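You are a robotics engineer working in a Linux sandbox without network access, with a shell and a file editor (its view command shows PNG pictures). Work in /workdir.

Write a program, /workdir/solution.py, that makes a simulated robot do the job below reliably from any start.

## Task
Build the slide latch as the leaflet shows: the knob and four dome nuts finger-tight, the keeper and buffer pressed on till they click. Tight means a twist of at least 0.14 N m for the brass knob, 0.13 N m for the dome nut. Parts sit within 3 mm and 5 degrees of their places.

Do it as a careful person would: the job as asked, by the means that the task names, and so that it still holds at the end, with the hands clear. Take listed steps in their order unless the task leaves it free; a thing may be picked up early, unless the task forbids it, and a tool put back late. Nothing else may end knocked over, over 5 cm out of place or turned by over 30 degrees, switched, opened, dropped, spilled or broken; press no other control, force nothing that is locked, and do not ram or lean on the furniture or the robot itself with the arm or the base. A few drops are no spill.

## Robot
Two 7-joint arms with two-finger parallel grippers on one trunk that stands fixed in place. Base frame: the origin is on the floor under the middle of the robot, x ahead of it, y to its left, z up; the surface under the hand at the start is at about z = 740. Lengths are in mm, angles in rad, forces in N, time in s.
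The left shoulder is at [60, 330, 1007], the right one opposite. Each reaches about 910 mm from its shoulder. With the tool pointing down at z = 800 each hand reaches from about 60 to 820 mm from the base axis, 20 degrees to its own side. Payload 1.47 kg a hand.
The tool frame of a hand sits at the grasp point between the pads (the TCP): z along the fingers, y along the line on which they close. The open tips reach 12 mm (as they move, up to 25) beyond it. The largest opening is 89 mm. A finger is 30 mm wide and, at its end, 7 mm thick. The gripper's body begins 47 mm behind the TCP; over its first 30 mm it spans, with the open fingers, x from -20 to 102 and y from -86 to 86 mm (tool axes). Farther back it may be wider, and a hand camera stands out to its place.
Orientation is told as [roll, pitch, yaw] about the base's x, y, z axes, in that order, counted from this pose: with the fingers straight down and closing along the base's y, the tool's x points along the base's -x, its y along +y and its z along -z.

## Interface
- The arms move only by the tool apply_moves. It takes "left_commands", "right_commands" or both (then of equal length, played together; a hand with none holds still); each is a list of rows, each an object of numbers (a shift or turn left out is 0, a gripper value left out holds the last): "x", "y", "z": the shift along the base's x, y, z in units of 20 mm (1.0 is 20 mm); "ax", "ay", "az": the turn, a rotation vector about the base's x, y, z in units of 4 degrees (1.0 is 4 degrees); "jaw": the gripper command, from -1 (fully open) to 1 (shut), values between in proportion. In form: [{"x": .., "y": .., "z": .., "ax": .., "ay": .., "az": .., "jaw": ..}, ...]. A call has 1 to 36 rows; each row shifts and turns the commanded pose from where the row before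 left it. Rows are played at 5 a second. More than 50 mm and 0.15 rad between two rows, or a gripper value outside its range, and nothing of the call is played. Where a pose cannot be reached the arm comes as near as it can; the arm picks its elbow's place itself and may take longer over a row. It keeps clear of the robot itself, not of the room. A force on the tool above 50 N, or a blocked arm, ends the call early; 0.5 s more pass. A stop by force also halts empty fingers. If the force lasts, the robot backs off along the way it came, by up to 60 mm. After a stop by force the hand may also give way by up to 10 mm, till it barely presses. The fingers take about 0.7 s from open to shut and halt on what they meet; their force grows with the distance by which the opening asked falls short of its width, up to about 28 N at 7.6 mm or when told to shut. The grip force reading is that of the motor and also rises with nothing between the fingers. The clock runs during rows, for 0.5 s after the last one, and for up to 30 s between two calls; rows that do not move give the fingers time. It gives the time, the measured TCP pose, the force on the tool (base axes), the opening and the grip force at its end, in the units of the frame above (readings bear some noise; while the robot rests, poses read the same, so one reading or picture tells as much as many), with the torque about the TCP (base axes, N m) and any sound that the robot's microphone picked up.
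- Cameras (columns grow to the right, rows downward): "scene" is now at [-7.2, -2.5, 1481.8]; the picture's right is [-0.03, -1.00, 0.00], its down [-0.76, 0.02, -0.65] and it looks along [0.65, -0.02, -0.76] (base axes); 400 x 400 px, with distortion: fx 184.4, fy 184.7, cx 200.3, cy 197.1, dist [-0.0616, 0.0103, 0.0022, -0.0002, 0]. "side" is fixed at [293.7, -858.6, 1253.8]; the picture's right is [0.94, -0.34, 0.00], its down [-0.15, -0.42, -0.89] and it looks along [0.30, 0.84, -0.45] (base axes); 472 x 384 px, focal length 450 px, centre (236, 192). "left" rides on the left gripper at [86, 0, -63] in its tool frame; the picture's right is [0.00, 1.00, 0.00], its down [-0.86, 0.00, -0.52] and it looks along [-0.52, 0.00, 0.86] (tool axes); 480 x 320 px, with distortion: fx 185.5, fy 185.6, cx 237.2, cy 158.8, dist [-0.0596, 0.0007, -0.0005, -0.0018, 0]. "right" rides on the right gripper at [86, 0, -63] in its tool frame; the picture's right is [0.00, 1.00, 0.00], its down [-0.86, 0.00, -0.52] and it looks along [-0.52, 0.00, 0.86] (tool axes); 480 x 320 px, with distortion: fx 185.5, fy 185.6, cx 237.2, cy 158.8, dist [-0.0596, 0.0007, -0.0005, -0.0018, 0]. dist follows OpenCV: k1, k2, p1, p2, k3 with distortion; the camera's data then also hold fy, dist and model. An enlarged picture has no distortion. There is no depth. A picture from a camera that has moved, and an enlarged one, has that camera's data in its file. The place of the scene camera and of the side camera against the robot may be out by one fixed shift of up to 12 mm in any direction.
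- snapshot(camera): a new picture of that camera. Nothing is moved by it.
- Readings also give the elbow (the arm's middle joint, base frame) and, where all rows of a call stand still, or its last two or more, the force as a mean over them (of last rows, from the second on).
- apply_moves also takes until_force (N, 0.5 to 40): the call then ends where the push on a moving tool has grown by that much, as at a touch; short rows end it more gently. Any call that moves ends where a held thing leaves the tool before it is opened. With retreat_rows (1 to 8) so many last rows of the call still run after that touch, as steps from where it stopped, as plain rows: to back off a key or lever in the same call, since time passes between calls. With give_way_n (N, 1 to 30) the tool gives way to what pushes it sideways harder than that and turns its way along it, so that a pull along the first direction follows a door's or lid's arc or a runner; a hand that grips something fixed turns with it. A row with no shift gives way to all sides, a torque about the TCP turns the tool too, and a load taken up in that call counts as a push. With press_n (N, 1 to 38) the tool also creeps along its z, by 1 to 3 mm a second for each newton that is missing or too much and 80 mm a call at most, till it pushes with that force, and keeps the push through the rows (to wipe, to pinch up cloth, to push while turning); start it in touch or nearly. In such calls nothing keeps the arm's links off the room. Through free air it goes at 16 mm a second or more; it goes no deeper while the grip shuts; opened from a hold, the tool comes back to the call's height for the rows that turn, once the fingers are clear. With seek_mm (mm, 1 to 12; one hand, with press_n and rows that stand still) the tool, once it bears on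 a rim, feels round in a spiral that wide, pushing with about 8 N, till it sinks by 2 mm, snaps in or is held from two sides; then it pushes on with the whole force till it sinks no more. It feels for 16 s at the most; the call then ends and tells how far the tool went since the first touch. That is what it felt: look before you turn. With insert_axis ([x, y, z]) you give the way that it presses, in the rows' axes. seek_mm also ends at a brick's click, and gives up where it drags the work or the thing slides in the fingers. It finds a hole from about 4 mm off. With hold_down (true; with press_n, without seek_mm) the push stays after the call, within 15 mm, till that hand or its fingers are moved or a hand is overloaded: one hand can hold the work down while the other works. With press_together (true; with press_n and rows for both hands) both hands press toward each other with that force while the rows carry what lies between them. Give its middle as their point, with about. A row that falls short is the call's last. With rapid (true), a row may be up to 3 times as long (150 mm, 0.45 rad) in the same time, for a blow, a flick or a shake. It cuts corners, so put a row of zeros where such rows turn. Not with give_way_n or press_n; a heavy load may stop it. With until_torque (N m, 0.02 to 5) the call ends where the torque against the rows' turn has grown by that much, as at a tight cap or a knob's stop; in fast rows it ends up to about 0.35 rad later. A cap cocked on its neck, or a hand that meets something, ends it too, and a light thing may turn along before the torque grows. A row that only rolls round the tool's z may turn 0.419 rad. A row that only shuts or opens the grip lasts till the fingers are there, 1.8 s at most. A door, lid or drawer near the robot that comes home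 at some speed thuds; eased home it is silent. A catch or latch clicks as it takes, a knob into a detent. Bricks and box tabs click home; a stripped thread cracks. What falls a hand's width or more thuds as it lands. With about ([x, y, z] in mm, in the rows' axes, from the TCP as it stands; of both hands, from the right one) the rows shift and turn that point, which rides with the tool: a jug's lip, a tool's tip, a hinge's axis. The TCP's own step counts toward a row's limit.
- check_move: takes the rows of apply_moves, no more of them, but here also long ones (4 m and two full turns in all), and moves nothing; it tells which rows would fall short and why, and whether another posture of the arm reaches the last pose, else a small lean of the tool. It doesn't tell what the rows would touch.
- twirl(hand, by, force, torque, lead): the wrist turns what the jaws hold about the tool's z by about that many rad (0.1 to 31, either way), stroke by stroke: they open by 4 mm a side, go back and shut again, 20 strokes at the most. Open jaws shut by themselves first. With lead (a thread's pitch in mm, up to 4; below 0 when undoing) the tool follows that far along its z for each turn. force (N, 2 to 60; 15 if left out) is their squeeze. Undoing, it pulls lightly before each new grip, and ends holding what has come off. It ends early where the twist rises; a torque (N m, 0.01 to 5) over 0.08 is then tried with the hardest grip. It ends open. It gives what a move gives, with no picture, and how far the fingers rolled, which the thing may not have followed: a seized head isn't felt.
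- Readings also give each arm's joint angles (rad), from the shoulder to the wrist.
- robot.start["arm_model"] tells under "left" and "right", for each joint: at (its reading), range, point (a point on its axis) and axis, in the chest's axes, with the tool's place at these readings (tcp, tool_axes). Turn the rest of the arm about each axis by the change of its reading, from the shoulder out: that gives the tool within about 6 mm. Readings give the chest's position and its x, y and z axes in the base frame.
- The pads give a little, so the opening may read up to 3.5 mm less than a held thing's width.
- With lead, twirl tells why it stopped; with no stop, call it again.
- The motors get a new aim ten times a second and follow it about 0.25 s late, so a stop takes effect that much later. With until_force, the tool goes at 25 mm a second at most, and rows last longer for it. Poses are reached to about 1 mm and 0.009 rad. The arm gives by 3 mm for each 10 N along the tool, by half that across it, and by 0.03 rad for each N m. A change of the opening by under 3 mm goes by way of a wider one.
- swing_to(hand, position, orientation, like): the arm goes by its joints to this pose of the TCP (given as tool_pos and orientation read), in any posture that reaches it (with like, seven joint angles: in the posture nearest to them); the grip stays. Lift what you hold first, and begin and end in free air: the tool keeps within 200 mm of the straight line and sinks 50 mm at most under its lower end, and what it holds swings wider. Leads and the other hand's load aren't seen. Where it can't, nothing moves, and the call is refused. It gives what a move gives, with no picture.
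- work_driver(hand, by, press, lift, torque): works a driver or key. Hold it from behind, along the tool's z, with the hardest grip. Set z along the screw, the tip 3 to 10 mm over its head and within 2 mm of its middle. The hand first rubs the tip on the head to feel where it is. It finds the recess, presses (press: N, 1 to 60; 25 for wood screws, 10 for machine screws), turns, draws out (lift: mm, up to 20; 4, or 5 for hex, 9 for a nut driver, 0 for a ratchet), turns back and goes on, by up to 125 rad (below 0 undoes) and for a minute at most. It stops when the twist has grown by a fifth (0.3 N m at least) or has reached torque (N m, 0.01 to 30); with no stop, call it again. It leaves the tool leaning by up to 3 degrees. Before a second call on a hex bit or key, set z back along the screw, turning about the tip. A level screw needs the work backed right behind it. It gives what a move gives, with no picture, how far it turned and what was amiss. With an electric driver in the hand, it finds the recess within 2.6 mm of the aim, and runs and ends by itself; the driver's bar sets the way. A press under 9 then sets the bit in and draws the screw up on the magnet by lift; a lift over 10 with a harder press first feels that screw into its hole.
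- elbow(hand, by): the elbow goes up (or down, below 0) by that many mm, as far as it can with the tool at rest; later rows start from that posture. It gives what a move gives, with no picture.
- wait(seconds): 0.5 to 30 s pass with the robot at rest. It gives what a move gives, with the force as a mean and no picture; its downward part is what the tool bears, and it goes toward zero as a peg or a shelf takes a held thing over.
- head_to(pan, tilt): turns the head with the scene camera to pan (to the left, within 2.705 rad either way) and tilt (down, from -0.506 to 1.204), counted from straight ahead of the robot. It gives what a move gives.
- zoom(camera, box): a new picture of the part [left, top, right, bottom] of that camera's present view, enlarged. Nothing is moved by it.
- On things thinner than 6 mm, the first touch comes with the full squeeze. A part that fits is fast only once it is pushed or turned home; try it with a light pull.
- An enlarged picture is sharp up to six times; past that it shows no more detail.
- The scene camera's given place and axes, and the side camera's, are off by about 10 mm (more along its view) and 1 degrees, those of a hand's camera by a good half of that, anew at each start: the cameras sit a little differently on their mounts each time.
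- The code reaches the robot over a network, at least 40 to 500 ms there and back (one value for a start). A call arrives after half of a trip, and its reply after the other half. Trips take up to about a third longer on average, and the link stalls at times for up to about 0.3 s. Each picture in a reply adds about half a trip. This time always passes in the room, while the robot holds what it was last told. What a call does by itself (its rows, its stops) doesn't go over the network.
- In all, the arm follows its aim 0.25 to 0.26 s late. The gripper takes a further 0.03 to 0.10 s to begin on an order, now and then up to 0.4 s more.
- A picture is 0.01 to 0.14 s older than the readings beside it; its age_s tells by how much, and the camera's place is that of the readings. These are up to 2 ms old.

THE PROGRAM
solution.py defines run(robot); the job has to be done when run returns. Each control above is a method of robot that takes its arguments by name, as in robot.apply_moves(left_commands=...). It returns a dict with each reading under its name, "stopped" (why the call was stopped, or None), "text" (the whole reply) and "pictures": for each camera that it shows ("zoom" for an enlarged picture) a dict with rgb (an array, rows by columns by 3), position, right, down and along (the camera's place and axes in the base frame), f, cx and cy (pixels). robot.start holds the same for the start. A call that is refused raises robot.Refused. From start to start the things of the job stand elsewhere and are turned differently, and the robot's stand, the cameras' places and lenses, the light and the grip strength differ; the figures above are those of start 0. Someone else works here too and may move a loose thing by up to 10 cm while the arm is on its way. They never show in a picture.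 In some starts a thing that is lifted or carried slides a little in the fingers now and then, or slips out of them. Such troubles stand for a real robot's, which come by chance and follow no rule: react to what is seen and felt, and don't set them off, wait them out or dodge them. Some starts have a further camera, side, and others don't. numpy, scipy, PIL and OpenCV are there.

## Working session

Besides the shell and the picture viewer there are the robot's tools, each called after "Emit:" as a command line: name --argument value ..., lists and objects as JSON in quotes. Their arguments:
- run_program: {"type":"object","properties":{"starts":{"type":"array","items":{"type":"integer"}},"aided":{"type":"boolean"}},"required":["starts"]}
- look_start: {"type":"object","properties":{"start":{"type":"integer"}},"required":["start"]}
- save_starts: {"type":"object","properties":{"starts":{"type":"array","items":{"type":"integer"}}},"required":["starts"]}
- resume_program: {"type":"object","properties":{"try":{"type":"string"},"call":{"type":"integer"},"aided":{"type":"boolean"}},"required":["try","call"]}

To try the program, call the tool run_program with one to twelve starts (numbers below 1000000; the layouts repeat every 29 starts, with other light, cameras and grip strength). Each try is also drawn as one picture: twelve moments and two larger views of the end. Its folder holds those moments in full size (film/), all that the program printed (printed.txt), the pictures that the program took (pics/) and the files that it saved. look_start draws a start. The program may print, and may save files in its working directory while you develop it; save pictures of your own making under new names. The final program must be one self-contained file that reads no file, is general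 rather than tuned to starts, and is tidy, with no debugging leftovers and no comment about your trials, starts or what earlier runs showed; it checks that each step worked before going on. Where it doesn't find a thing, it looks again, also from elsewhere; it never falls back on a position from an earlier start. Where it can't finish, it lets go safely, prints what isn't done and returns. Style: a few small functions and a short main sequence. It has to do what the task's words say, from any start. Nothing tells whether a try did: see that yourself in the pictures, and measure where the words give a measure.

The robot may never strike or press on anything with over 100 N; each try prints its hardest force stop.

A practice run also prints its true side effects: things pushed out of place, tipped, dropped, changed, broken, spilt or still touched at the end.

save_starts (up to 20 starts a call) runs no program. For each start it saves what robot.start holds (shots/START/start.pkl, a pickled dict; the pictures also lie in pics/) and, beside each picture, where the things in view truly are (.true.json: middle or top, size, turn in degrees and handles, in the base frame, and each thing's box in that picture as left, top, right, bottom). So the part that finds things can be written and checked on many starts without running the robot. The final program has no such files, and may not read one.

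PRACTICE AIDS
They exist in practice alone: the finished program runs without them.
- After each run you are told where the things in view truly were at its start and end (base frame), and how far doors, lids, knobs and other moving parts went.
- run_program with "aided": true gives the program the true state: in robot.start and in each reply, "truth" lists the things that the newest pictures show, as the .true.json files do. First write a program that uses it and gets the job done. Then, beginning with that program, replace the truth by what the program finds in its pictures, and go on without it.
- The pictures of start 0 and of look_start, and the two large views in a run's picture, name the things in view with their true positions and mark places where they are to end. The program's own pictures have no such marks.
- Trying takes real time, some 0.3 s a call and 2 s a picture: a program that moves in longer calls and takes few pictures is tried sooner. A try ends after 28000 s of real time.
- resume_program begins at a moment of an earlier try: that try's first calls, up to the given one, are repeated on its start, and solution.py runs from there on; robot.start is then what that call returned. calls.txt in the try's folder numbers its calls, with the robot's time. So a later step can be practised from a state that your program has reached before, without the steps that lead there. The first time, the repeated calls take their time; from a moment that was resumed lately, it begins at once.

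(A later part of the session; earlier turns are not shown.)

```bash
cd /workdir; cat dev/src/1_* dev/src/2_* dev/src/3_*
```

```text
"""Builds the slide latch: liners, bar, guides, dome nuts, knob, buffer and keeper.

Lengths are in mm and angles in rad. A pose is a 4 x 4 matrix in the robot's base frame.
A part's own frame lies in the middle of its underside, with z up.
"""
from dataclasses import dataclass
from functools import cached_property, lru_cache
from itertools import product

import cv2
import numpy as np
from numpy.linalg import inv, norm
from scipy import ndimage
from scipy.optimize import least_squares
from scipy.spatial import ConvexHull
from scipy.spatial.transform import Rotation

PI = np.pi
TABLE_Z = 740.0
PLATE_Z = TABLE_Z + 35


class Trouble(Exception):
    """A step did not work."""


# ---------------------------------------------------------------- geometry

def frame(x=0.0, y=0.0, z=0.0, yaw=0.0, pitch=0.0, roll=0.0):
    pose = np.eye(4)
    pose[:3, :3] = Rotation.from_euler("xyz", [roll, pitch, yaw]).as_matrix()
    pose[:3, 3] = x, y, z
    return pose


def nudge(step):
    """The pose for a shift and a rotation vector, six numbers in all."""
    pose = np.eye(4)
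    pose[:3, :3] = Rotation.from_rotvec(step[3:6]).as_matrix()
    pose[:3, 3] = step[:3]
    return pose


def carry(pose, points):
    return np.asarray(points, float) @ pose[:3, :3].T + pose[:3, 3]


def shifted(pose, shift):
    pose = pose.copy()
    pose[:3, 3] += shift
    return pose


def raised(pose, height):
    return shifted(pose, (0, 0, height))


def turned(pose, point, rotvec):
    """The pose after a turn about a point."""
    return nudge(np.r_[point, rotvec]) @ shifted(pose, -np.asarray(point))


def shift_between(start, end):
    return end[:3, 3] - start[:3, 3]


def turn_between(start, end):
    return Rotation.from_matrix(end[:3, :3] @ start[:3, :3].T).as_rotvec()


def yaw_of(pose):
    return np.arctan2(pose[1, 0] - pose[0, 1], pose[0, 0] + pose[1, 1])


def tilt_of(pose):
    return np.arccos(np.clip(pose[2, 2], -1, 1))


def wrap(angle, period=2 * PI):
    return (angle + period / 2) % period - period / 2


def box(xs, ys, zs):
    return np.array(list(product(xs, ys, zs)), float)


def lattice(corners, step):
    """Points that fill the box around these corners."""
    return box(*(np.linspace(low, high, int((high - low) / step) + 2)
                 for low, high in zip(corners.min(0), corners.max(0))))
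# ---------------------------------------------------------------- shapes

class Shape:
    """Points on a thing's sharp edges and round skin, and the convex solids that make up its body."""

    def __init__(self):
        self.points = np.zeros((0, 3))
        self.ways = np.zeros((0, 3))  # the tangent of an edge, the normal of the skin
        self.skin = np.zeros(0, bool)
        self.solids = []

    @cached_property
    def hulls(self):
        return [ConvexHull(corners).equations for corners in self.solids]

    def add(self, points, ways, skin=False):
        self.points = np.vstack([self.points, points])
        self.ways = np.vstack([self.ways, np.broadcast_to(ways, points.shape)])
        self.skin = np.r_[self.skin, np.full(len(points), skin)]
        return self

    def edges(self, starts, ends, step):
        for start, end in zip(starts, ends):
            length = norm(end - start)
            way = (end - start) / length
            self.add(start + np.linspace(1, length - 1, np.clip(int(length / step), 2, 32))[:, None] * way, way)
        return self

    def outline(self, corners, step):
        corners = np.array(corners, float)
        return self.edges(corners, np.roll(corners, 1, 0), step)

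    def prism(self, section, depth, step):
        near = np.array(section, float)
        return self.outline(near, step).outline(near + depth, step).edges(near, near + depth, step)

    def ring(self, x, y, z, radius):
        angle = np.linspace(0, 2 * PI, int(8 + 4 * radius), endpoint=False)
        cos, sin = np.cos(angle), np.sin(angle)
        return self.add(np.c_[x + radius * cos, y + radius * sin, z + 0 * angle], np.c_[-sin, cos, 0 * angle])

    def solid(self, corners):
        self.solids.append(np.array(corners, float))
        return self

    def post(self, x, y, profile):
        angle = np.linspace(0, 2 * PI, 16, endpoint=False)
        return self.solid([(x + r * np.cos(a), y + r * np.sin(a), z) for r, z in profile for a in angle])

    def lathe(self, profile):
        """A convex solid of revolution; the profile lists (radius, z) from below."""
        profile = np.array(profile, float)
        angle = np.linspace(0, 2 * PI, 96, endpoint=False)
        cos, sin = np.cos(angle), np.sin(angle)
        for (radius, z), slope in zip(profile, np.gradient(profile, axis=0)):
            out, up = slope / norm(slope)
            self.add(np.c_[radius * cos, radius * sin, z + 0 * cos], np.c_[up * cos, up * sin, 0 * cos - out], True)
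        return self.post(0, 0, np.vstack([profile[:-1:3], profile[-1]]))


def rectangle(left, right, half, z):
    return [(left, -half, z), (right, -half, z), (right, half, z), (left, half, z)]


def channel_shape(length, outer, inner, back, web, lips, step):
    """A U-section along x: its back, the inner face of its web and its lips lie at these heights."""
    side = [(outer, back), (outer, lips), (inner, lips), (inner, web)]
    section = [(-length / 2, y, z) for y, z in side] + [(-length / 2, -y, z) for y, z in side[::-1]]
    shape, ends = Shape().prism(section, (length, 0, 0), step), (-length / 2, length / 2)
    for sign in (-1, 1):
        shape.solid(box(ends, (sign * inner, sign * outer), (back, lips)))
    return shape.solid(box(ends, (-outer, outer), (back, web)))


def liner_shape():
    return channel_shape(23.9, 15.45, 11.65, 0.1, 5, 15.9, 1.2)


def guide_shape():
    return channel_shape(23.7, 39.9, 16.2, 21.8, 13.3, 0.2, 2).ring(0, 28, 21.8, 5.8).ring(0, -28, 21.8, 5.8)


def keeper_shape():
    return channel_shape(33.8, 34.9, 13.5, 21.9, 14.4, 0.1, 2)


def bar_shape():
    shape = Shape().outline(rectangle(-10.9, 10.9, 84.9, 0.4), 2).outline(rectangle(-10.6, 10.6, 84.5, 9.8), 1)
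    shape.ring(0, 0, 16.3, 2.9)
    return shape.solid(box((-11, 11), (-85, 85), (0, 10))).post(0, 0, [(3.6, 10), (3.6, 15.5)])


def nut_shape():
    hexagon = np.array([(9.8 * np.cos(a), 9.8 * np.sin(a), 0.1) for a in np.arange(1, 12, 2) * PI / 6])
    shape = Shape().prism(hexagon, (0, 0, 8.2), 1.2).solid(np.vstack([hexagon, hexagon + (0, 0, 8.2)]))
    return shape.lathe([(7.9 * np.cos(a), 10.3 + 8.5 * np.sin(a)) for a in np.linspace(-0.2, 1.4, 17)])


def knob_shape():
    radii = [9.4, 11.6, 13.0, 13.9, 14.5, 14.8, 14.9, 14.95, 15, 15, 14.95, 14.85, 14.65, 14.4, 14, 13.5, 12.9, 12,
             10.4, 7.3]
    shape = Shape().ring(0, 0, 0.1, 12.9).ring(0, 0, 8, 12.9).lathe([(13, z) for z in np.linspace(0.5, 7.5, 6)])
    return shape.lathe([(8, z) for z in np.linspace(8, 20, 7)]).lathe(np.c_[radii, np.arange(20.4, 40)])


def buffer_shape():
    shape = Shape().ring(0, 0, 0.1, 10).ring(0, 0, 15.9, 10).ring(0, 0, 17.9, 7.9)
    return shape.post(0, 0, [(10, 15.9), (7.9, 17.9)]).lathe([(10, z) for z in np.linspace(0.5, 15.9, 11)])


def base_shape():
    """The base with its origin on the plate, midway between the pockets, and x toward the keeper."""
    shape = Shape()
    for left, right, half, z in ((-149.8, 149.8, 54.8, -6.3), (-135, 80, 43, 0), (86, 135, 43, 0)):
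        shape.outline(rectangle(left, right, half, z - 0.6), 4).solid(box((left, right), (-half, half), (-35, z)))
    for sign in (-1, 1):
        for x in (-45, 45):
            shape.ring(x, 28 * sign, 29.4, 4).post(x, 28 * sign, [(5, 0), (5, 29)])
        shape.ring(-125, 32 * sign, 0.1, 3.9).ring(0, 34 * sign, 0.1, 3.9)
    for x, y in ((-116, 0), (108, -25), (108, 25)):
        shape.ring(x, y, 9.4, 2.1).post(x, y, [(3, 0), (3, 9)])
    return shape


def tip_depth(opening):
    """How far the finger tips reach beyond the TCP."""
    return np.interp(opening, (22, 36, 45, 67, 89), (25.2, 24.6, 23.7, 19.7, 12))


def finger_solids(opening, margin=0.0):
    """The pads, their backs and the knuckles, in the tool frame."""
    tip, inner = tip_depth(opening), opening / 2
    pieces = ((15, 0, 7, 0, 39), (9, 5, 12.5, 7, 45), (15, -1, 20, 38, 75))
    return [box((-half - margin, half + margin), (sign * (inner + near - margin), sign * (inner + far + margin)),
                (tip - low + margin, tip - high))
            for half, near, far, low, high in pieces for sign in (-1, 1)]


@lru_cache(None)
def hand_points(opening):
    """Points throughout the fingers, the gripper's body with its camera, and the wrist, in the tool frame."""
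    fingers = [lattice(solid, step) for solid, step in zip(finger_solids(opening), (5, 5, 8, 8, 12, 12))]
    body = [lattice(box((-22, 22), (-86, 86), (-47, -77)), 16), lattice(box((66, 114), (-22, 22), (-50, -90)), 20),
            lattice(box((-62, 66), (-24, 24), (-82,)), 20), lattice(box((-40, 40), (-70, 70), (-100,)), 25),
            lattice(box((-65, 65), (-65, 65), (-135, -300)), 45)]
    return np.vstack(fingers + body)


@dataclass(frozen=True)
class Handle:
    """A way to take an upright part: across this direction and width, with the finger tips this high."""
    yaw: float
    width: float
    tips: float
    slack: float  # how far from the pads' middle the part may sit
    offset: float = 0.0  # how far from the part's middle the fingers meet


@dataclass(frozen=True, eq=False)
class Kind:
    """A sort of part. It looks the same after a turn by period; only its first handle suits its seat."""
    name: str
    shape: Shape
    colour: str
    period: float
    entry: float  # the height over its seat at which it is still clear of it
    joint: str
    handles: tuple

    @property
    def turns(self):
        return np.arange(0, 2 * PI - 0.01, self.period or PI / 6)

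    @cached_property
    def bounds(self):
        corners = np.vstack(self.shape.solids)
        return box(*np.c_[corners.min(0), corners.max(0)])


BASE = base_shape()
LINER = Kind("liner", liner_shape(), "grey", PI, 7, "loose",
             (Handle(0, 24, 5, 0), Handle(0, 24, 1.3, 14), Handle(PI / 2, 31, 2, 15), Handle(PI / 2, 4, 7, 14, 13.5)))
BAR = Kind("slide bar", bar_shape(), "grey", PI, 15, "loose",
           (Handle(0, 22, 1.5, 22), *(Handle(yaw, 8, 10.8, 11) for yaw in np.arange(6) * PI / 6)))
GUIDE = Kind("guide", guide_shape(), "dark", PI, 34, "loose", (Handle(0, 24, 14, 22), Handle(PI / 2, 80, 4, 15)))
NUT = Kind("dome nut", nut_shape(), "grey", PI / 3, 14, "thread",
           (Handle(0, 17, 1.3, 10), *(Handle(yaw, 18.5, 1.3, 11) for yaw in (-PI / 12, PI / 12, PI / 6))))
KNOB = Kind("knob", knob_shape(), "brass", 0, 11, "thread", (Handle(0, 30, 18, 8),))
BUFFER = Kind("buffer", buffer_shape(), "red", 0, 14, "snap", (Handle(0, 20, 3, 10),))
KEEPER = Kind("keeper", keeper_shape(), "brass", PI, 14, "snap", (Handle(0, 34, 13.5, 15), Handle(PI / 2, 70, 4, 15)))
KINDS = LINER, BAR, GUIDE, NUT, KNOB, BUFFER, KEEPER

STEPS = [(LINER, frame(-45, 0, -3)), (LINER, frame(45, 0, -3)), (BAR, frame(0, 0, 2, PI / 2)),
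         (GUIDE, frame(-45)), (GUIDE, frame(45)), *((NUT, frame(x, y, 22)) for y in (28, -28) for x in (-45, 45)),
         (KNOB, frame(0, 0, 12)), (BUFFER, frame(-116)), (KEEPER, frame(108))]


@dataclass(eq=False)
class Part:
    kind: Kind
    pose: np.ndarray

    @property
    def solids(self):
        return [carry(self.pose, solid) for solid in self.kind.shape.solids]

    @property
    def middle(self):
        return carry(self.pose, self.kind.bounds.mean(0))

    def surroundings(self, margin):
        return carry(self.pose, self.kind.bounds + np.sign(self.kind.bounds) * (margin, margin, 0))
# ---------------------------------------------------------------- vision

MAP_SIZE = (900, 1400)


def on_map(points):
    """Column and row on the map of the table, which shows it as the robot faces it."""
    return (700, 1050) - np.asarray(points)[..., 1::-1]


def paint(picture, pixels, value):
    cv2.fillConvexPoly(picture, cv2.convexHull(np.round(pixels).astype(np.int32)), value)


def disc(size):
    return cv2.getStructuringElement(cv2.MORPH_ELLIPSE, (size, size))


def morph(mask, operation, size):
    return cv2.morphologyEx(np.uint8(mask), operation, disc(size)) > 0


def grown(mask, margin):
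    return morph(mask, cv2.MORPH_DILATE, 2 * margin + 1)


def hidden(hulls, points, eye):
    """Which of the points lie behind one of the convex hulls, seen from the eye."""
    behind = np.zeros(len(points), bool)
    for planes in hulls:
        start = points @ planes[:, :3].T + planes[:, 3] + 0.25
        end = eye @ planes[:, :3].T + planes[:, 3] + 0.25
        crossing = start / np.where(start == end, 1, start - end)
        enter = np.where(start > 0, np.where(end <= 0, crossing, 2), 0).max(1)
        leave = np.where((start <= 0) & (end > 0), crossing, 1).min(1)
        behind |= enter < leave
    return behind


class View:
    """An enlarged picture, the camera's pose and the solids that may stand in the way."""

    def __init__(self, rgb, focal, centre, camera, screens=()):
        self.rgb, self.focal, self.centre, self.camera = rgb, focal, centre, camera
        self.size = np.array(rgb.shape[1::-1])
        self.screens = list(screens)

    @cached_property
    def hulls(self):
        return [ConvexHull(corners).equations for corners in self.screens]

    def pixels(self, points, pose=np.eye(4)):
        seen = carry(inv(self.camera) @ pose, points)
        return seen[..., :2] / np.maximum(seen[..., 2:], 1) * self.focal + self.centre

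    def scale(self, pose):
        """Pixels per mm at this pose."""
        return self.focal / (inv(self.camera) @ pose)[2, 3]

    def ground(self, pixel, z):
        """The point at height z that this pixel shows."""
        ray = self.camera[:3, :3] @ np.r_[(pixel - self.centre) / self.focal, 1]
        return self.camera[:3, 3] + ray * (z - self.camera[2, 3]) / ray[2]

    def colours(self, pixels):
        pixels = np.asarray(pixels, np.float32)
        return cv2.remap(self.rgb, pixels[..., 0], pixels[..., 1], cv2.INTER_CUBIC, borderMode=cv2.BORDER_REPLICATE)

    def inside(self, pixels, border=4):
        return ((pixels > border) & (pixels < self.size - border)).all(-1)

    def covered(self, solids):
        """A mask of the pixels that these solids cover."""
        mask = np.zeros(self.rgb.shape[:2], np.uint8)
        for corners in solids:
            paint(mask, self.pixels(corners), 1)
        return mask > 0

    def from_above(self):
        """The same sight redrawn on the map of the table, a pixel to the mm, and a mask of what it shows."""
        eye = self.camera[:3, 3]
        camera = frame(*eye, -PI / 2, 0, PI)
        top = View(np.zeros(MAP_SIZE), eye[2] - TABLE_Z, on_map(eye), camera, self.screens)
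        corners = box((500, 600), (0, 100), (TABLE_Z,))
        warp = cv2.getPerspectiveTransform(*(view.pixels(corners).astype(np.float32) for view in (self, top)))
        top.rgb = cv2.warpPerspective(self.rgb, warp, MAP_SIZE[::-1], borderMode=cv2.BORDER_REPLICATE)
        shown = cv2.warpPerspective(np.float32(~self.covered(self.screens)), warp, MAP_SIZE[::-1]) > 0.99
        return top, shown

    def contour(self, shape, pose):
        """The shape's points that show as edges, their pixels and the edges' normals."""
        eye = (inv(pose) @ self.camera)[:3, 3]
        sight = eye - shape.points
        sight /= norm(sight, axis=1, keepdims=True)
        facing = np.abs((sight * shape.ways).sum(1))
        shown = np.where(shape.skin, facing < 0.034, facing < 0.96) & self.inside(self.pixels(shape.points, pose))
        tangents = np.where(shape.skin[:, None], np.cross(shape.ways, sight), shape.ways)[shown]
        points = shape.points[shown]
        shown = ~hidden(shape.hulls, points, eye) & ~hidden(self.hulls, carry(pose, points), self.camera[:3, 3])
        points, pixels = points[shown], self.pixels(points[shown], pose)
        along = self.pixels(points + 0.1 * tangents[shown], pose) - pixels
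        return points, pixels, along[:, ::-1] * (-1, 1) / norm(along, axis=1, keepdims=True)

    def edge_offsets(self, pixels, normals, reach):
        """How far along each normal the likeliest edge lies, in pixels, and how strong it is."""
        steps = np.arange(-np.ceil(reach) - 1, np.ceil(reach) + 1.1, 0.5)
        lines = pixels[:, None] + normals[:, None] * steps[:, None]
        sideways = normals[:, None, ::-1] * (1, -1)
        profile = np.mean([self.colours(lines + sideways * shift) for shift in (-2, -1, 0, 1, 2)], 0)
        slope, steps = norm(profile[:, 2:] - profile[:, :-2], axis=2), steps[2:-2]
        before, here, after = slope[:, :-2], slope[:, 1:-1], slope[:, 2:]
        merit = np.sqrt(here) * (here > before) * (here >= after) * np.exp(-(steps / reach) ** 2)
        best = np.arange(len(pixels)), merit.argmax(1)
        vertex = (before - after)[best] / np.minimum((before - 2 * here + after)[best], -1e-6) / 4
        return steps[best[1]] + np.clip(vertex, -0.5, 0.5), here[best] * (merit[best] > 0)

    def edge_field(self, shrink):
        """The local edge direction as cosine and sine of twice its angle, faded out where there is no edge."""
        small = cv2.resize(self.rgb, None, fx=shrink, fy=shrink, interpolation=cv2.INTER_AREA)
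        across, down = (cv2.Sobel(small, -1, *order) / 8 for order in ((1, 0), (0, 1)))
        tensor = np.dstack([(across ** 2 - down ** 2).sum(2), 2 * (across * down).sum(2)])
        field = tensor / ((across ** 2 + down ** 2).sum(2, keepdims=True) + 25)
        return cv2.GaussianBlur(field, (0, 0), 0.7)


def search(shape, view, guesses, radius):
    """The guess whose edges, shifted by up to radius mm, match the picture best: (score, shifted pose)."""
    shrink = min(1.0, 1.3 / view.scale(guesses[0]))
    span = int(radius * view.scale(guesses[0]) * shrink) + 1
    field = np.pad(view.edge_field(shrink), ((span + 1, span + 1), (span + 1, span + 1), (0, 0)))
    best = -1.0, guesses[0]
    for guess in guesses:
        _, pixels, normals = view.contour(shape, guess)
        if len(pixels) < 12:
            continue
        doubled = np.c_[normals[:, 0] ** 2 - normals[:, 1] ** 2, 2 * normals.prod(1)].astype(np.float32)
        scores = sum(field[v + 1:v + 2 * span + 2, u + 1:u + 2 * span + 2] @ way
                     for (u, v), way in zip(((pixels + 0.5) * shrink).astype(int), doubled)) / (len(pixels) + 10)
        if scores.max() > best[0]:
            shift = (np.array(np.unravel_index(scores.argmax(), scores.shape))[::-1] - span) / shrink
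            middle = carry(guess, shape.points.mean(0))
            best = scores.max(), shifted(guess, view.ground(view.pixels(middle) + shift, middle[2]) - middle)
    return best


def fit(shape, views, placed, spread, reaches, x=0.0):
    """Finds the unknowns x for which the shape at placed(x, view) lies on the edges in the views.

    spread is each unknown's likely size; reaches tells round by round how far to look for an edge, in mm.
    Gives x and the share of the contour that was matched.
    """
    spread = np.array(spread, float)
    x, matched = x + 0 * spread, [[False]]
    for reach in reaches:
        rows, gaps, matched = [np.diag(1 / spread)], [-x / spread], [[False] * 5]
        for view in views:
            pose = placed(x, view)
            points, pixels, normals = view.contour(shape, pose)
            if not len(points):
                continue
            scale = view.scale(pose)
            offsets, strength = view.edge_offsets(pixels, normals, max(2.0, reach * scale))
            slopes = [((view.pixels(points, placed(x + step, view)) - pixels) * normals).sum(1) / 1e-4
                      for step in np.eye(len(x)) * 1e-4]
            weight = np.sqrt(np.minimum(strength / 8, 1) * (strength > 1.5)) / (1 + (2 * offsets / scale / reach) ** 2)
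            rows.append(np.transpose(slopes) * weight[:, None] / scale / reach)
            gaps.append(offsets * weight / scale / reach)
            matched.append((strength > 2) & (np.abs(offsets) < max(1.0, 0.4 * scale)))
        x = x + np.linalg.lstsq(np.vstack(rows), np.concatenate(gaps), rcond=None)[0]
    return x, np.concatenate(matched).mean()


def refine(shape, views, pose, spread, reaches=(2, 1.5, 1, 1, 0.7, 0.5, 0.5)):
    """The pose that fits the views best, near the given one, and the share of the contour that was matched."""
    x, share = fit(shape, views, lambda x, view: pose @ nudge(x), spread, reaches)
    return pose @ nudge(x), share
```

```bash
cd /workdir; cat dev/src/4_* dev/src/5_* dev/src/6_*
```

```text
# ---------------------------------------------------------------- arms

DOWN = np.diag([-1.0, 1.0, -1.0, 1.0])
CAMERA_ON_TOOL = frame(86, 0, -63, pitch=-0.5438) @ frame(yaw=PI / 2)
REACH = 636  # from shoulder to wrist, with the elbow still a little bent
FULL_OPENING = 89
PLUMB = [0, 0, -1]


class Link:
    """The robot, its newest readings and all that it has heard."""

    def __init__(self, robot):
        self.robot = robot
        self.state = robot.start
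        self.sounds = []
        self.arms = [Arm(self, "right"), Arm(self, "left")]

    def call(self, control, **arguments):
        try:
            reply = getattr(self.robot, control)(**arguments)
        except self.robot.Refused as refusal:
            raise Trouble(f"{control} was refused: {refusal}") from None
        if "left_tool_pos" in reply:
            self.state = reply
        self.sounds += str(reply.get("heard", "")).replace(",", " ").split()
        return reply


class Arm:
    def __init__(self, link, side):
        self.link, self.side = link, side
        self.sign = 1 if side == "left" else -1
        self.shoulder = np.array([60, 330 * self.sign, 1007.0])
        self.rest = frame(340, 480 * self.sign, 985, PI) @ DOWN
        self.mount = CAMERA_ON_TOOL
        self.load = None

    def read(self, name):
        return np.array(self.link.state[f"{self.side}_{name}"], float)

    @property
    def pose(self):
        return frame(*self.read("tool_pos"), *self.read("orientation")[::-1]) @ DOWN

    @property
    def opening(self):
        return float(self.read("width"))

    def heading(self, point):
        return np.arctan2(point[1] - self.shoulder[1], point[0] - self.shoulder[0])

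    def spin(self, pose):
        """The wrist's turn at a pose: 0 with the camera on the far side, and at its stops near +-PI."""
        return wrap(yaw_of(pose @ DOWN) - self.heading(pose[:3, 3]) - PI)

    def stretch(self, pose):
        """The distance from shoulder to wrist that a pose needs."""
        way = carry(pose, (0, 0, -246.8)) - self.shoulder
        along = way @ pose[:3, 2]
        return np.hypot(along, norm(way - along * pose[:3, 2]) - 76)

    def reaches(self, pose):
        return 190 < self.stretch(pose) < REACH and abs(self.spin(pose)) < 2.45 and pose[1, 3] * self.sign > -260

    def drawn_in(self, pose):
        """The pose, shifted toward the shoulder if it is out of reach."""
        heading = self.heading(pose[:3, 3])
        return shifted(pose, min(0, REACH + 4 - self.stretch(pose)) * np.array([np.cos(heading), np.sin(heading), 0]))

    def path(self, target, step, start=None):
        """Poses from here to the target, turning the way that the wrist's stops allow."""
        start = self.pose if start is None else start
        wound = self.sign * self.read("joint angles")[6]
        turn = self.spin(target) - wound - wrap(self.spin(start) - wound)
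        turn += self.heading(target[:3, 3]) - self.heading(start[:3, 3])
        leans = [turn_between(frame(yaw=yaw_of(pose @ DOWN)), pose @ DOWN) for pose in (start, target)]
        leans = [lean @ frame(yaw=yaw_of(pose @ DOWN))[:3, :3] for lean, pose in zip(leans, (start, target))]
        shift = shift_between(start, target)
        count = int(max(norm(shift) / step, (abs(turn) + norm(leans[1] - leans[0])) / 0.14)) + 1
        return [frame(*start[:3, 3] + shift * share, yaw_of(start @ DOWN) + turn * share)
                @ nudge(np.r_[0, 0, 0, leans[0] + (leans[1] - leans[0]) * share]) @ DOWN
                for share in np.linspace(0, 1, count + 1)[1:]]

    def play(self, steps, **options):
        """Plays the steps, each a pose of the tool or an opening of the jaws; gives the reason if it was stopped."""
        rows, pose = [], self.pose
        for step in steps:
            if np.isscalar(step):
                rows.append({"jaw": float(np.clip(1 - 2 * step / FULL_OPENING, -1, 1))})
            else:
                move = np.r_[shift_between(pose, step) / 20, np.degrees(turn_between(pose, step)) / 4]
                rows.append(dict(zip(("x", "y", "z", "ax", "ay", "az"), move.tolist())))
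                pose = step
        for first in range(0, len(rows), 36):
            reply = self.link.call("apply_moves", **{f"{self.side}_commands": rows[first:first + 36]}, **options)
            if reply["stopped"]:
                return reply["stopped"]
        return None

    def follow(self, poses, opening=None):
        """Goes through the poses in free air, and makes sure that it arrives."""
        stopped = self.play(poses if opening is None or abs(opening - self.opening) < 1.5 else [opening] + poses)
        if not stopped and norm(shift_between(self.pose, poses[-1])) > 4:
            stopped = self.play(self.path(poses[-1], 20))
        if stopped or norm(shift_between(self.pose, poses[-1])) > 8 or norm(turn_between(self.pose, poses[-1])) > 0.08:
            raise Trouble(f"the {self.side} hand did not get where it should ({stopped or 'out of reach'})")

    def move(self, target, step=45):
        self.follow([self.drawn_in(pose) for pose in self.path(target, step)])

    def settle(self, target, tolerance):
        """Works off what is left of the way to the target."""
        for gain in (1, 0.8, 0.7, 0.6, 0.6):
            shift, turn = shift_between(self.pose, target), turn_between(self.pose, target)
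            if norm(shift * (1, 1, 0.7)) < tolerance and norm(turn) < 0.014:
                break
            self.follow(self.path(turned(shifted(self.pose, gain * shift), self.pose[:3, 3], gain * turn), 10))

    def feel(self, target, force, step=1.2):
        """Goes toward the target till something resists with this force; tells whether anything did."""
        stopped = self.play(self.path(target, step), until_force=force)
        if stopped and "left the tool" in stopped:
            raise Trouble("the part left the fingers")
        return bool(stopped)

    def relax(self):
        """Gives way till the tool bears next to no force."""
        for _ in range(4):
            force = self.read("contact_force")
            if norm(force) > 3.5:
                self.play([shifted(self.pose, force * (0.12, 0.12, 0.25))])

    def set_jaws(self, opening):
        self.play([opening])

    @property
    def tangled(self):
        return np.abs(self.read("joint angles")[[2, 4]]).max() > 0.5

    def untangle(self):
        """Swings to rest in the posture with the elbow up."""
        like = [-self.sign * self.heading(self.rest[:3, 3]), -0.3, 0, 2.4, 0, 1.0, 0]
        self.link.call("swing_to", hand=self.side, position=self.rest[:3, 3].tolist(), orientation=[0, 0, PI], like=like)

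    def look(self, points, screens=()):
        """An enlarged picture of these points from the hand's camera."""
        self.link.call("wait", seconds=0.5)
        camera, lens = self.pose @ self.mount, self.link.robot.start["pictures"][self.side]
        seen = carry(inv(camera), points)
        flat = seen[:, :2] / np.maximum(seen[:, 2:], 1)
        square = np.minimum((flat ** 2).sum(1, keepdims=True), 3)
        pixels = flat * (1 + lens["dist"][0] * square + lens["dist"][1] * square ** 2) * lens["f"]
        size = np.array(lens["rgb"].shape[1::-1])
        low, high = (np.clip(corner + (lens["cx"], lens["cy"]), 0, size) for corner in (pixels.min(0), pixels.max(0)))
        half = size / 2 * np.clip(((high - low) / size).max(), 1 / 6, 0.9)
        middle = np.clip((low + high) / 2, half, size - half)
        reply = self.link.call("zoom", camera=self.side, box=np.r_[middle - half, middle + half].tolist())
        fingers = [carry(self.pose, solid) for solid in finger_solids(self.opening, 0.7)]
        picture = reply["pictures"]["zoom"]
        rgb = cv2.GaussianBlur(picture["rgb"].astype(np.float32), (0, 0), 0.8)
        return View(rgb, picture["f"], np.array([picture["cx"], picture["cy"]]) - 0.5, camera, fingers + list(screens))

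    def viewpoint(self, point, distance, spin=0.0, tilt=0.0):
        """A tool pose from which the camera sees the point clear of the fingers, leaning as the reach demands."""
        heading = self.heading(point)
        pose = frame(yaw=heading + PI + spin, pitch=tilt) @ DOWN
        pose[:3, 3] = point - carry(pose @ self.mount, (0, -0.2 * distance, distance))
        for lean in np.arange(0, 0.9, 0.05):
            leant = turned(pose, point, lean * np.array([np.sin(heading), -np.cos(heading), 0]))
            if self.stretch(leant) < REACH - 10:
                return leant
        raise Trouble(f"the {self.side} hand cannot get a look at {np.round(point)}")
# ---------------------------------------------------------------- the base and the cameras

def find_base(arm):
    """Looks over the table till it sees the base; gives its rough pose."""
    for y in (-100, -300, 100):
        arm.move(frame(400, y, 1080, 0, -0.3) @ DOWN)
        view = arm.look(box((440, 830), (y - 230, y + 320), (PLATE_Z,)))
        guesses = [frame(630, y + 45, PLATE_Z, yaw - PI / 2) for yaw in np.arange(-0.15, 0.16, 0.03)]
        _, rough = search(BASE, view.from_above()[0], guesses, 220)
        base, share = max((sight_base(view, rough @ frame(yaw=yaw)) for yaw in (0, PI)), key=lambda found: found[1])
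        if share > 0.7:
            return frame(*view.ground(view.pixels(base[:3, 3]), PLATE_Z), yaw_of(base))
    raise Trouble("the base was not found")


def sight_base(view, base):
    """Where the base seems to be in a view whose camera pose is only roughly known, and how well it matches."""
    best = base, 0.0
    for z in (0, 5, -5, 10, -10, 15, -15):
        _, rough = search(BASE, view, [base @ frame(z=z, yaw=yaw) for yaw in (-0.02, -0.01, 0, 0.01, 0.02)], 25)
        found = refine(BASE, [view], rough, (3, 3, 5, 0.01, 0.01, 0.02), (3, 3, 2, 2, 1.5, 1.5, 1, 1, 0.7, 0.5, 0.5))
        best = max(best, found, key=lambda found: found[1])
        if best[1] > 0.85:
            break
    return best


def calibrate(arm, base, doubt):
    """Sets the pose of the hand's camera from views of the base; gives the base's pose, in doubt by so many mm."""
    spread = np.r_[6, 6, 6, 0.015, 0.015, 0.015, doubt * np.array([1, 1, 0.05, 0.002])]
    x, marks = 0 * spread, []

    def placed(x, view):
        return view.camera @ inv(view.camera @ nudge(x[:6])) @ base @ frame(*x[6:])

    def gaps(x):
        return np.concatenate([x / spread] + [(view.pixels(points[::20], placed(x, view)) - pixels[::20]).ravel()
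                                              for view, (points, pixels, _) in marks])

    for along, spin, tilt, distance in calibration_looks(arm, base):
        arm.move(arm.viewpoint(carry(base, (along, 0, 10)), distance, spin, tilt))
        view = arm.look(carry(base, box((along - 70, along + 70), (-40, 40), (0,))))
        seen, share = sight_base(view, placed(x, view))
        if share > 0.7:
            marks.append((view, view.contour(BASE, seen)))
            x = least_squares(gaps, x, x_scale=spread, loss="soft_l1").x
    x, share = fit(BASE, [view for view, _ in marks], placed, spread, (1, 0.7, 0.5, 0.5, 0.5), x)
    debug('calibrated', arm.side, len(marks), round(share, 2), x * np.r_[1, 1, 1, 1e3, 1e3, 1e3, 1, 1, 1, 1e3])
    if len(marks) < 3 or share < 0.7:
        raise Trouble(f"the {arm.side} camera could not be set against the base")
    arm.mount = arm.mount @ nudge(x[:6])
    return base @ frame(*x[6:])


def calibration_looks(arm, base):
    """Where along the base to look, with which spin and tilt of the hand, and from how far."""
    near = 90 * np.sign(arm.sign * base[1, 0])
    far = -near if arm.sign * base[1, 3] > -50 else 0
    return ((near / 3, 0, 0.5, 230), (near / 3, -1.7 * arm.sign, 0.1, 190), (far, 0, 0, 180), (near, 0, 0, 180),
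            (near / 3, 1.7 * arm.sign, 0.1, 190))
# ---------------------------------------------------------------- what lies on the table

class Sight:
    """A view redrawn on the map and sorted into bare table and all else."""

    def __init__(self, view):
        self.view = view
        self.top, shown = view.from_above()
        log = np.log(np.maximum(self.top.rgb, 0) + 10)
        light, green, warm = log.mean(2), log @ np.float32([-0.5, 1, -0.5]), log @ np.float32([0.5, 0, -0.5])
        plain = shown & (np.abs(warm) < 0.25) & (light > 4)
        if plain.sum() < 500:
            raise Trouble("no table in view")
        plain &= green >= np.percentile(green[plain], 60)
        light, green, warm = (tone - np.median(tone[plain]) for tone in (light, green, warm))
        edgy = morph(np.hypot(cv2.Sobel(light, -1, 1, 0), cv2.Sobel(light, -1, 0, 1)) > 0.45, cv2.MORPH_CLOSE, 5)
        odd = (np.hypot(green, warm / 1.5) > 0.052) | (light < -0.7) | (light > 0.45) | edgy
        shown = morph(shown, cv2.MORPH_ERODE, 7)
        odd = morph(morph(odd & shown, cv2.MORPH_CLOSE, 3), cv2.MORPH_OPEN, 5)
        table = np.zeros(MAP_SIZE, np.uint8)
        paint(table, np.argwhere(morph(shown & ~odd, cv2.MORPH_OPEN, 13) | plain & ~shown)[:, ::-1], 1)
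        self.frame = shown & table.any(0)
        self.beyond = ~np.maximum.accumulate(shown)
        self.pale = self.frame & odd & (light > -0.25)
        self.shown = shown & morph(table, cv2.MORPH_ERODE, 5)
        self.odd = self.shown & odd
        red, brass = (warm > 0.2) & (green < -0.25), (warm > 0.13) & (green > -0.1)
        self.colours = {"red": red, "brass": brass, "dark": (light < -0.25) & ~red & ~brass, "grey": ~red & ~brass}

    def outline(self, part):
        return grown(self.top.covered(part.solids), 1)

    def overlap(self, part):
        """How well the part's outline and colour agree with what is not bare table."""
        outline = self.outline(part)
        seen = outline & self.shown
        whole = seen.sum() > 0.6 * outline.sum() and self.view.inside(self.view.pixels(part.surroundings(6))).all()
        if not whole or self.colours[part.kind.colour][seen].mean() < 0.3:
            return 0.0
        return (seen & self.odd).sum() / (seen | self.odd & grown(outline, 8)).sum()

    def recognise(self, blob):
        """The part that explains the blob best, if any does."""
        best, found = 0.58, None
        for kind in KINDS:
            for guesses in self.guesses(kind, blob):
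                for radius in (1, 0.25 * np.sqrt(blob.sum()) + 8):
                    part = Part(kind, search(kind.shape, self.view, guesses, radius)[1])
                    share = locate(part, self.view, radius / 10)
                    score = self.overlap(part) * (0.6 + 0.4 * share)
                    debug("    ?", kind.name, part.pose[:2, 3], round(score, 2), round(share, 2), round(self.overlap(part), 2))
                    if score > best:
                        best, found = score, part
        return found

    def guesses(self, kind, blob):
        """Poses in which a part of this kind might make up the blob, in a list for each way that it can lie."""
        middle, sides, angle = cv2.minAreaRect(cv2.findNonZero(np.uint8(blob)))
        size = np.ptp(kind.bounds, axis=0)
        if not 0.7 < max(sides) / size.max() < 2.2 + 15 / size.max() or self.colours[kind.colour][blob].mean() < 0.2:
            return []
        if size[1] > 60:
            yaws = -np.radians(angle + 90 * (sides[1] > sides[0])) + np.arange(-7, 8) * 2.2 / size[1]
        else:
            yaws = np.arange(0, kind.period + 0.01, 0.13)
        x, y, _ = self.top.ground(np.array(middle), TABLE_Z + size[2] / 2)
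        return [[frame(x, y, TABLE_Z, yaw) for yaw in yaws]]

    def parts(self):
        """Finds the parts, and strikes them from what is unexplained."""
        found, waiting = [], blobs(self.odd)
        while waiting:
            blob = waiting.pop()
            part = self.recognise(blob)
            if part:
                found.append(part)
                self.odd &= ~grown(self.outline(part), 3)
                waiting += blobs(blob & morph(self.odd, cv2.MORPH_OPEN, 9))
        return found


def blobs(mask, least=130, most=9000):
    count, labels, stats, _ = cv2.connectedComponentsWithStats(np.uint8(mask))
    return [labels == label for label in range(1, count) if least < stats[label, cv2.CC_STAT_AREA] < most]


def locate(part, view, doubt=3.0):
    """Fits the pose of a part that lies on something level to the view; gives the share of its edges found."""
    start = part.pose

    def placed(x, _):
        return turned(shifted(start, (x[0], x[1], 0)), start[:3, 3] + (x[0], x[1], 0), (0, 0, x[2]))

    x, share = fit(part.kind.shape, [view], placed, (doubt, doubt, 0.05), (2, 1.5, 1, 1, 0.7, 0.5, 0.5))
    part.pose = placed(x, view)
    return share


def spot(part, view, radius=10):
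    """Finds the part anew within the radius of where it was; gives the share of its edges found."""
    step = min(0.13, 2 / np.ptp(part.kind.bounds, axis=0).max())
    guesses = [part.pose @ frame(yaw=step * count) for count in (range(-4, 5) if part.kind.period else [0])]
    options = [Part(part.kind, search(part.kind.shape, view, guesses, within)[1]) for within in (1, 4, radius)]
    shares = [locate(option, view) for option in options]
    part.pose = options[np.argmax(shares)].pose
    return max(shares)


class Bench:
    """What is known of the table: the base, the parts built in, the loose ones and all else that stands there."""

    def __init__(self, base):
        self.base = base
        self.built, self.loose = [], []
        self.table, self.clutter, self.card = np.zeros((3,) + MAP_SIZE, bool)

    def fixed(self, without=None):
        """The solids of the base and of what is built on it."""
        built = (part.solids for part in self.built if part is not without)
        return sum(built, [carry(self.base, solid) for solid in BASE.solids])

    def solids(self, without=None):
        return sum((part.solids for part in self.loose if part is not without), self.fixed(without))

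    def scan(self, view):
        """Takes in all that the view shows."""
        sight = Sight(view)
        found = sight.parts()
        kept = [part for part in self.loose if (sight.odd | ~sight.shown)[sight.outline(part)].mean() > 0.6]
        self.loose = found + kept
        rest = ~grown(sight.top.covered(sum((part.solids for part in self.loose), [])), 4)
        card = morph(morph(sight.pale & rest, cv2.MORPH_CLOSE, 3), cv2.MORPH_OPEN, 9)
        card[int(on_map(self.base[:3, 3])[1]) - 60:] = False
        self.card[sight.frame] = False
        for blob in blobs(card, 2000, np.inf):
            self.card |= blob & (grown(blob, 3) & sight.beyond).any()
        self.clutter[sight.shown] = morph(sight.odd & rest, cv2.MORPH_OPEN, 7)[sight.shown]
        self.table |= sight.shown

    def heights(self, without=None):
        """The map of how high things stand. The leaflets lean back from their feet."""
        heights = np.float32(TABLE_Z + 25 * self.clutter)
        behind = np.cumsum(np.maximum.accumulate(self.card[::-1]), 0)[::-1]
        heights = np.maximum(heights, np.float32(TABLE_Z + (behind > 0) * np.minimum(20 + 2.9 * behind, 275)))
        for corners in sorted(self.solids(without), key=lambda corners: corners[:, 2].max()):
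            paint(heights, on_map(corners), corners[:, 2].max())
        return heights


def map_values(picture, points):
    columns, rows = np.clip(np.round(on_map(points)), 0, np.subtract(MAP_SIZE[::-1], 1)).astype(int).T
    return picture[rows, columns]


def clearance(heights, pose, points):
    """How far the points, carried by the pose, stay above all that stands on the table."""
    points = carry(pose, points)
    return (points[:, 2] - map_values(heights, points)).min()
```

```bash
cd /workdir; cat dev/src/7_*
```

```text
# ---------------------------------------------------------------- planning

TILTS = 0, 0.06, 0.12, -0.12, 0.18, 0.24, -0.24, 0.3, 0.36, -0.36, 0.48, 0.6
FIRST_TURN = PI / 6  # by which a thread is started
DETOUR = 3.5  # the cost of setting a part down and taking it up again


@dataclass
class Grip:
    """A hand at a handle, turned about the part's axis and tilted about the line on which the fingers close."""
    arm: Arm
    handle: Handle
    turn: float
    tilt: float
    aside: float = 0  # how far it is shifted along the pads
    play: float = 10  # by how much the open jaws are wider than the handle

    @property
    def opening(self):
        return min(self.handle.width + self.play, FULL_OPENING)

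    @cached_property
    def pose(self):
        """The tool's pose in the frame of the part."""
        height = self.handle.tips + 15 * abs(np.sin(self.tilt))
        aside = np.clip(np.clip(30 * self.tilt, -11, 11) + self.aside, -self.handle.slack, self.handle.slack)
        return (frame(0, 0, height, self.turn + self.handle.yaw + PI / 2)
                @ frame(-aside, self.handle.offset, pitch=self.tilt) @ DOWN @ frame(z=-tip_depth(self.handle.width)))


class Room:
    """The room that the things on the table leave for a hand."""

    def __init__(self, bench, without=None):
        heights = bench.heights(without)
        self.tight, self.ample, self.wide = (cv2.dilate(heights, disc(size)) for size in (3, 9, 25))

    def cost(self, arm, pose, opening):
        """How awkward a pose of the tool is; infinite if it is out of reach or the hand would touch something."""
        points = hand_points(round(opening))
        if not (arm.reaches(pose) and arm.reaches(raised(pose, 25))) or clearance(self.tight, pose, points) < 0:
            return np.inf
        cramped = clearance(self.ample, pose, points) < 0
        across = min(0, arm.sign * pose[1, 3]) / 200
        return 0.6 * cramped + 0.3 * across ** 2 + 0.1 * arm.spin(pose) ** 2 + 0.4 * (arm.stretch(pose) / REACH) ** 12

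    def grip_cost(self, grip, pose):
        return self.cost(grip.arm, pose @ grip.pose, grip.opening)

    def best_turn(self, arm, kind, hold, width, pose):
        """Of all poses of a held part that serve as well as this one, the easiest to bring it to: (cost, pose)."""
        threaded = kind.joint == "thread"
        poses = [pose @ frame(yaw=turn) for turn in (np.arange(12) * FIRST_TURN if threaded else kind.turns)]
        costs = np.array([self.cost(arm, pose @ inv(hold), width + 10) for pose in poses])
        costs = np.maximum(costs, np.roll(costs, threaded))
        return costs.min(), poses[costs.argmin()]


@dataclass
class Plan:
    cost: float
    part: Part
    grip: Grip
    direct: bool  # whether this grip can take the part to its seat


def plan_pick(arms, room, part, seat):
    """The best way to take a loose part."""
    kind, best = part.kind, Plan(np.inf, part, None, False)
    for aside, tilt, arm, handle in product((0, 7, -7, 15, -15, 22, -22), TILTS, arms, kind.handles):
        cost = (3 if tilt > 0 else -5) * tilt + 0.12 * abs(aside)
        onward, suits = DETOUR, handle is kind.handles[0] and abs(tilt) < 0.4
        if cost + 0.3 + DETOUR * (not suits) > best.cost:
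            continue
        if suits:
            hold = inv(Grip(arm, handle, 0, tilt, aside).pose)
            onward = min(onward, room.best_turn(arm, kind, hold, handle.width, seat)[0])
        for turn, play in product(kind.turns, (18, 10, 6)):
            grip = Grip(arm, handle, turn, tilt, aside, play)
            total = cost + room.grip_cost(grip, part.pose) + 5 / (grip.opening - handle.width) + onward
            if total < best.cost:
                best = Plan(total, part, grip, onward < DETOUR)
    return best


def plan_spot(arms, bench, load, seat):
    """A free place on the table from which the held part can be taken to its seat."""
    room, kind = Room(bench), load.part.kind
    ideal = min(bench.base[0, 3] - 130, 520), bench.base[1, 3] / 2, TABLE_Z
    footprint = lattice(kind.bounds * (1, 1, 0), 6)
    table = morph(bench.table, cv2.MORPH_ERODE, 41)
    shifts = sorted(box(np.arange(-200, 101, 20), np.arange(-300, 301, 20), (0,)), key=norm)
    for shift, yaw in product(shifts, (0, PI / 4, -PI / 4, PI / 2)):
        place = frame(*ideal + shift, yaw_of(seat) + yaw)
        if map_values(table, carry(place, footprint)).all() and clearance(room.wide, place, footprint) >= 0:
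            cost, place = load.best_turn(room, place)
            if cost < 1 and plan_pick(arms, room, Part(kind, place), seat).direct:
                return place
    raise Trouble(f"there is no room to set the {kind.name} down")


def plan_strokes(arms, room, part):
    """The grip at which strokes round a threaded part begin, and the angle of each stroke."""
    options = []
    for arm, tilt in product(arms, (0, 0.06, 0.12, 0.18, 0.24, 0.3, 0.36)):
        grips = [Grip(arm, part.kind.handles[0], turn, tilt) for turn in np.arange(12) * PI / 6]
        costs = [room.grip_cost(grip, part.pose) for grip in grips]
        for first, count in product(range(0, 12, 2 if part.kind.period else 1), (2, 4, 6, 8)):
            swept = [(first - step) % 12 for step in range(count + 1)]
            spins = [arm.spin(part.pose @ grips[index].pose) for index in swept]
            if (np.diff(spins) < 0).all():
                cost = max(costs[index] for index in swept) + 8 * tilt + 6 / count
                options.append((cost, grips[first], count * PI / 6))
    cost, grip, angle = min(options, key=lambda option: option[0])
    if cost == np.inf:
        raise Trouble(f"no hand can turn the {part.kind.name}")
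    return grip, angle
```

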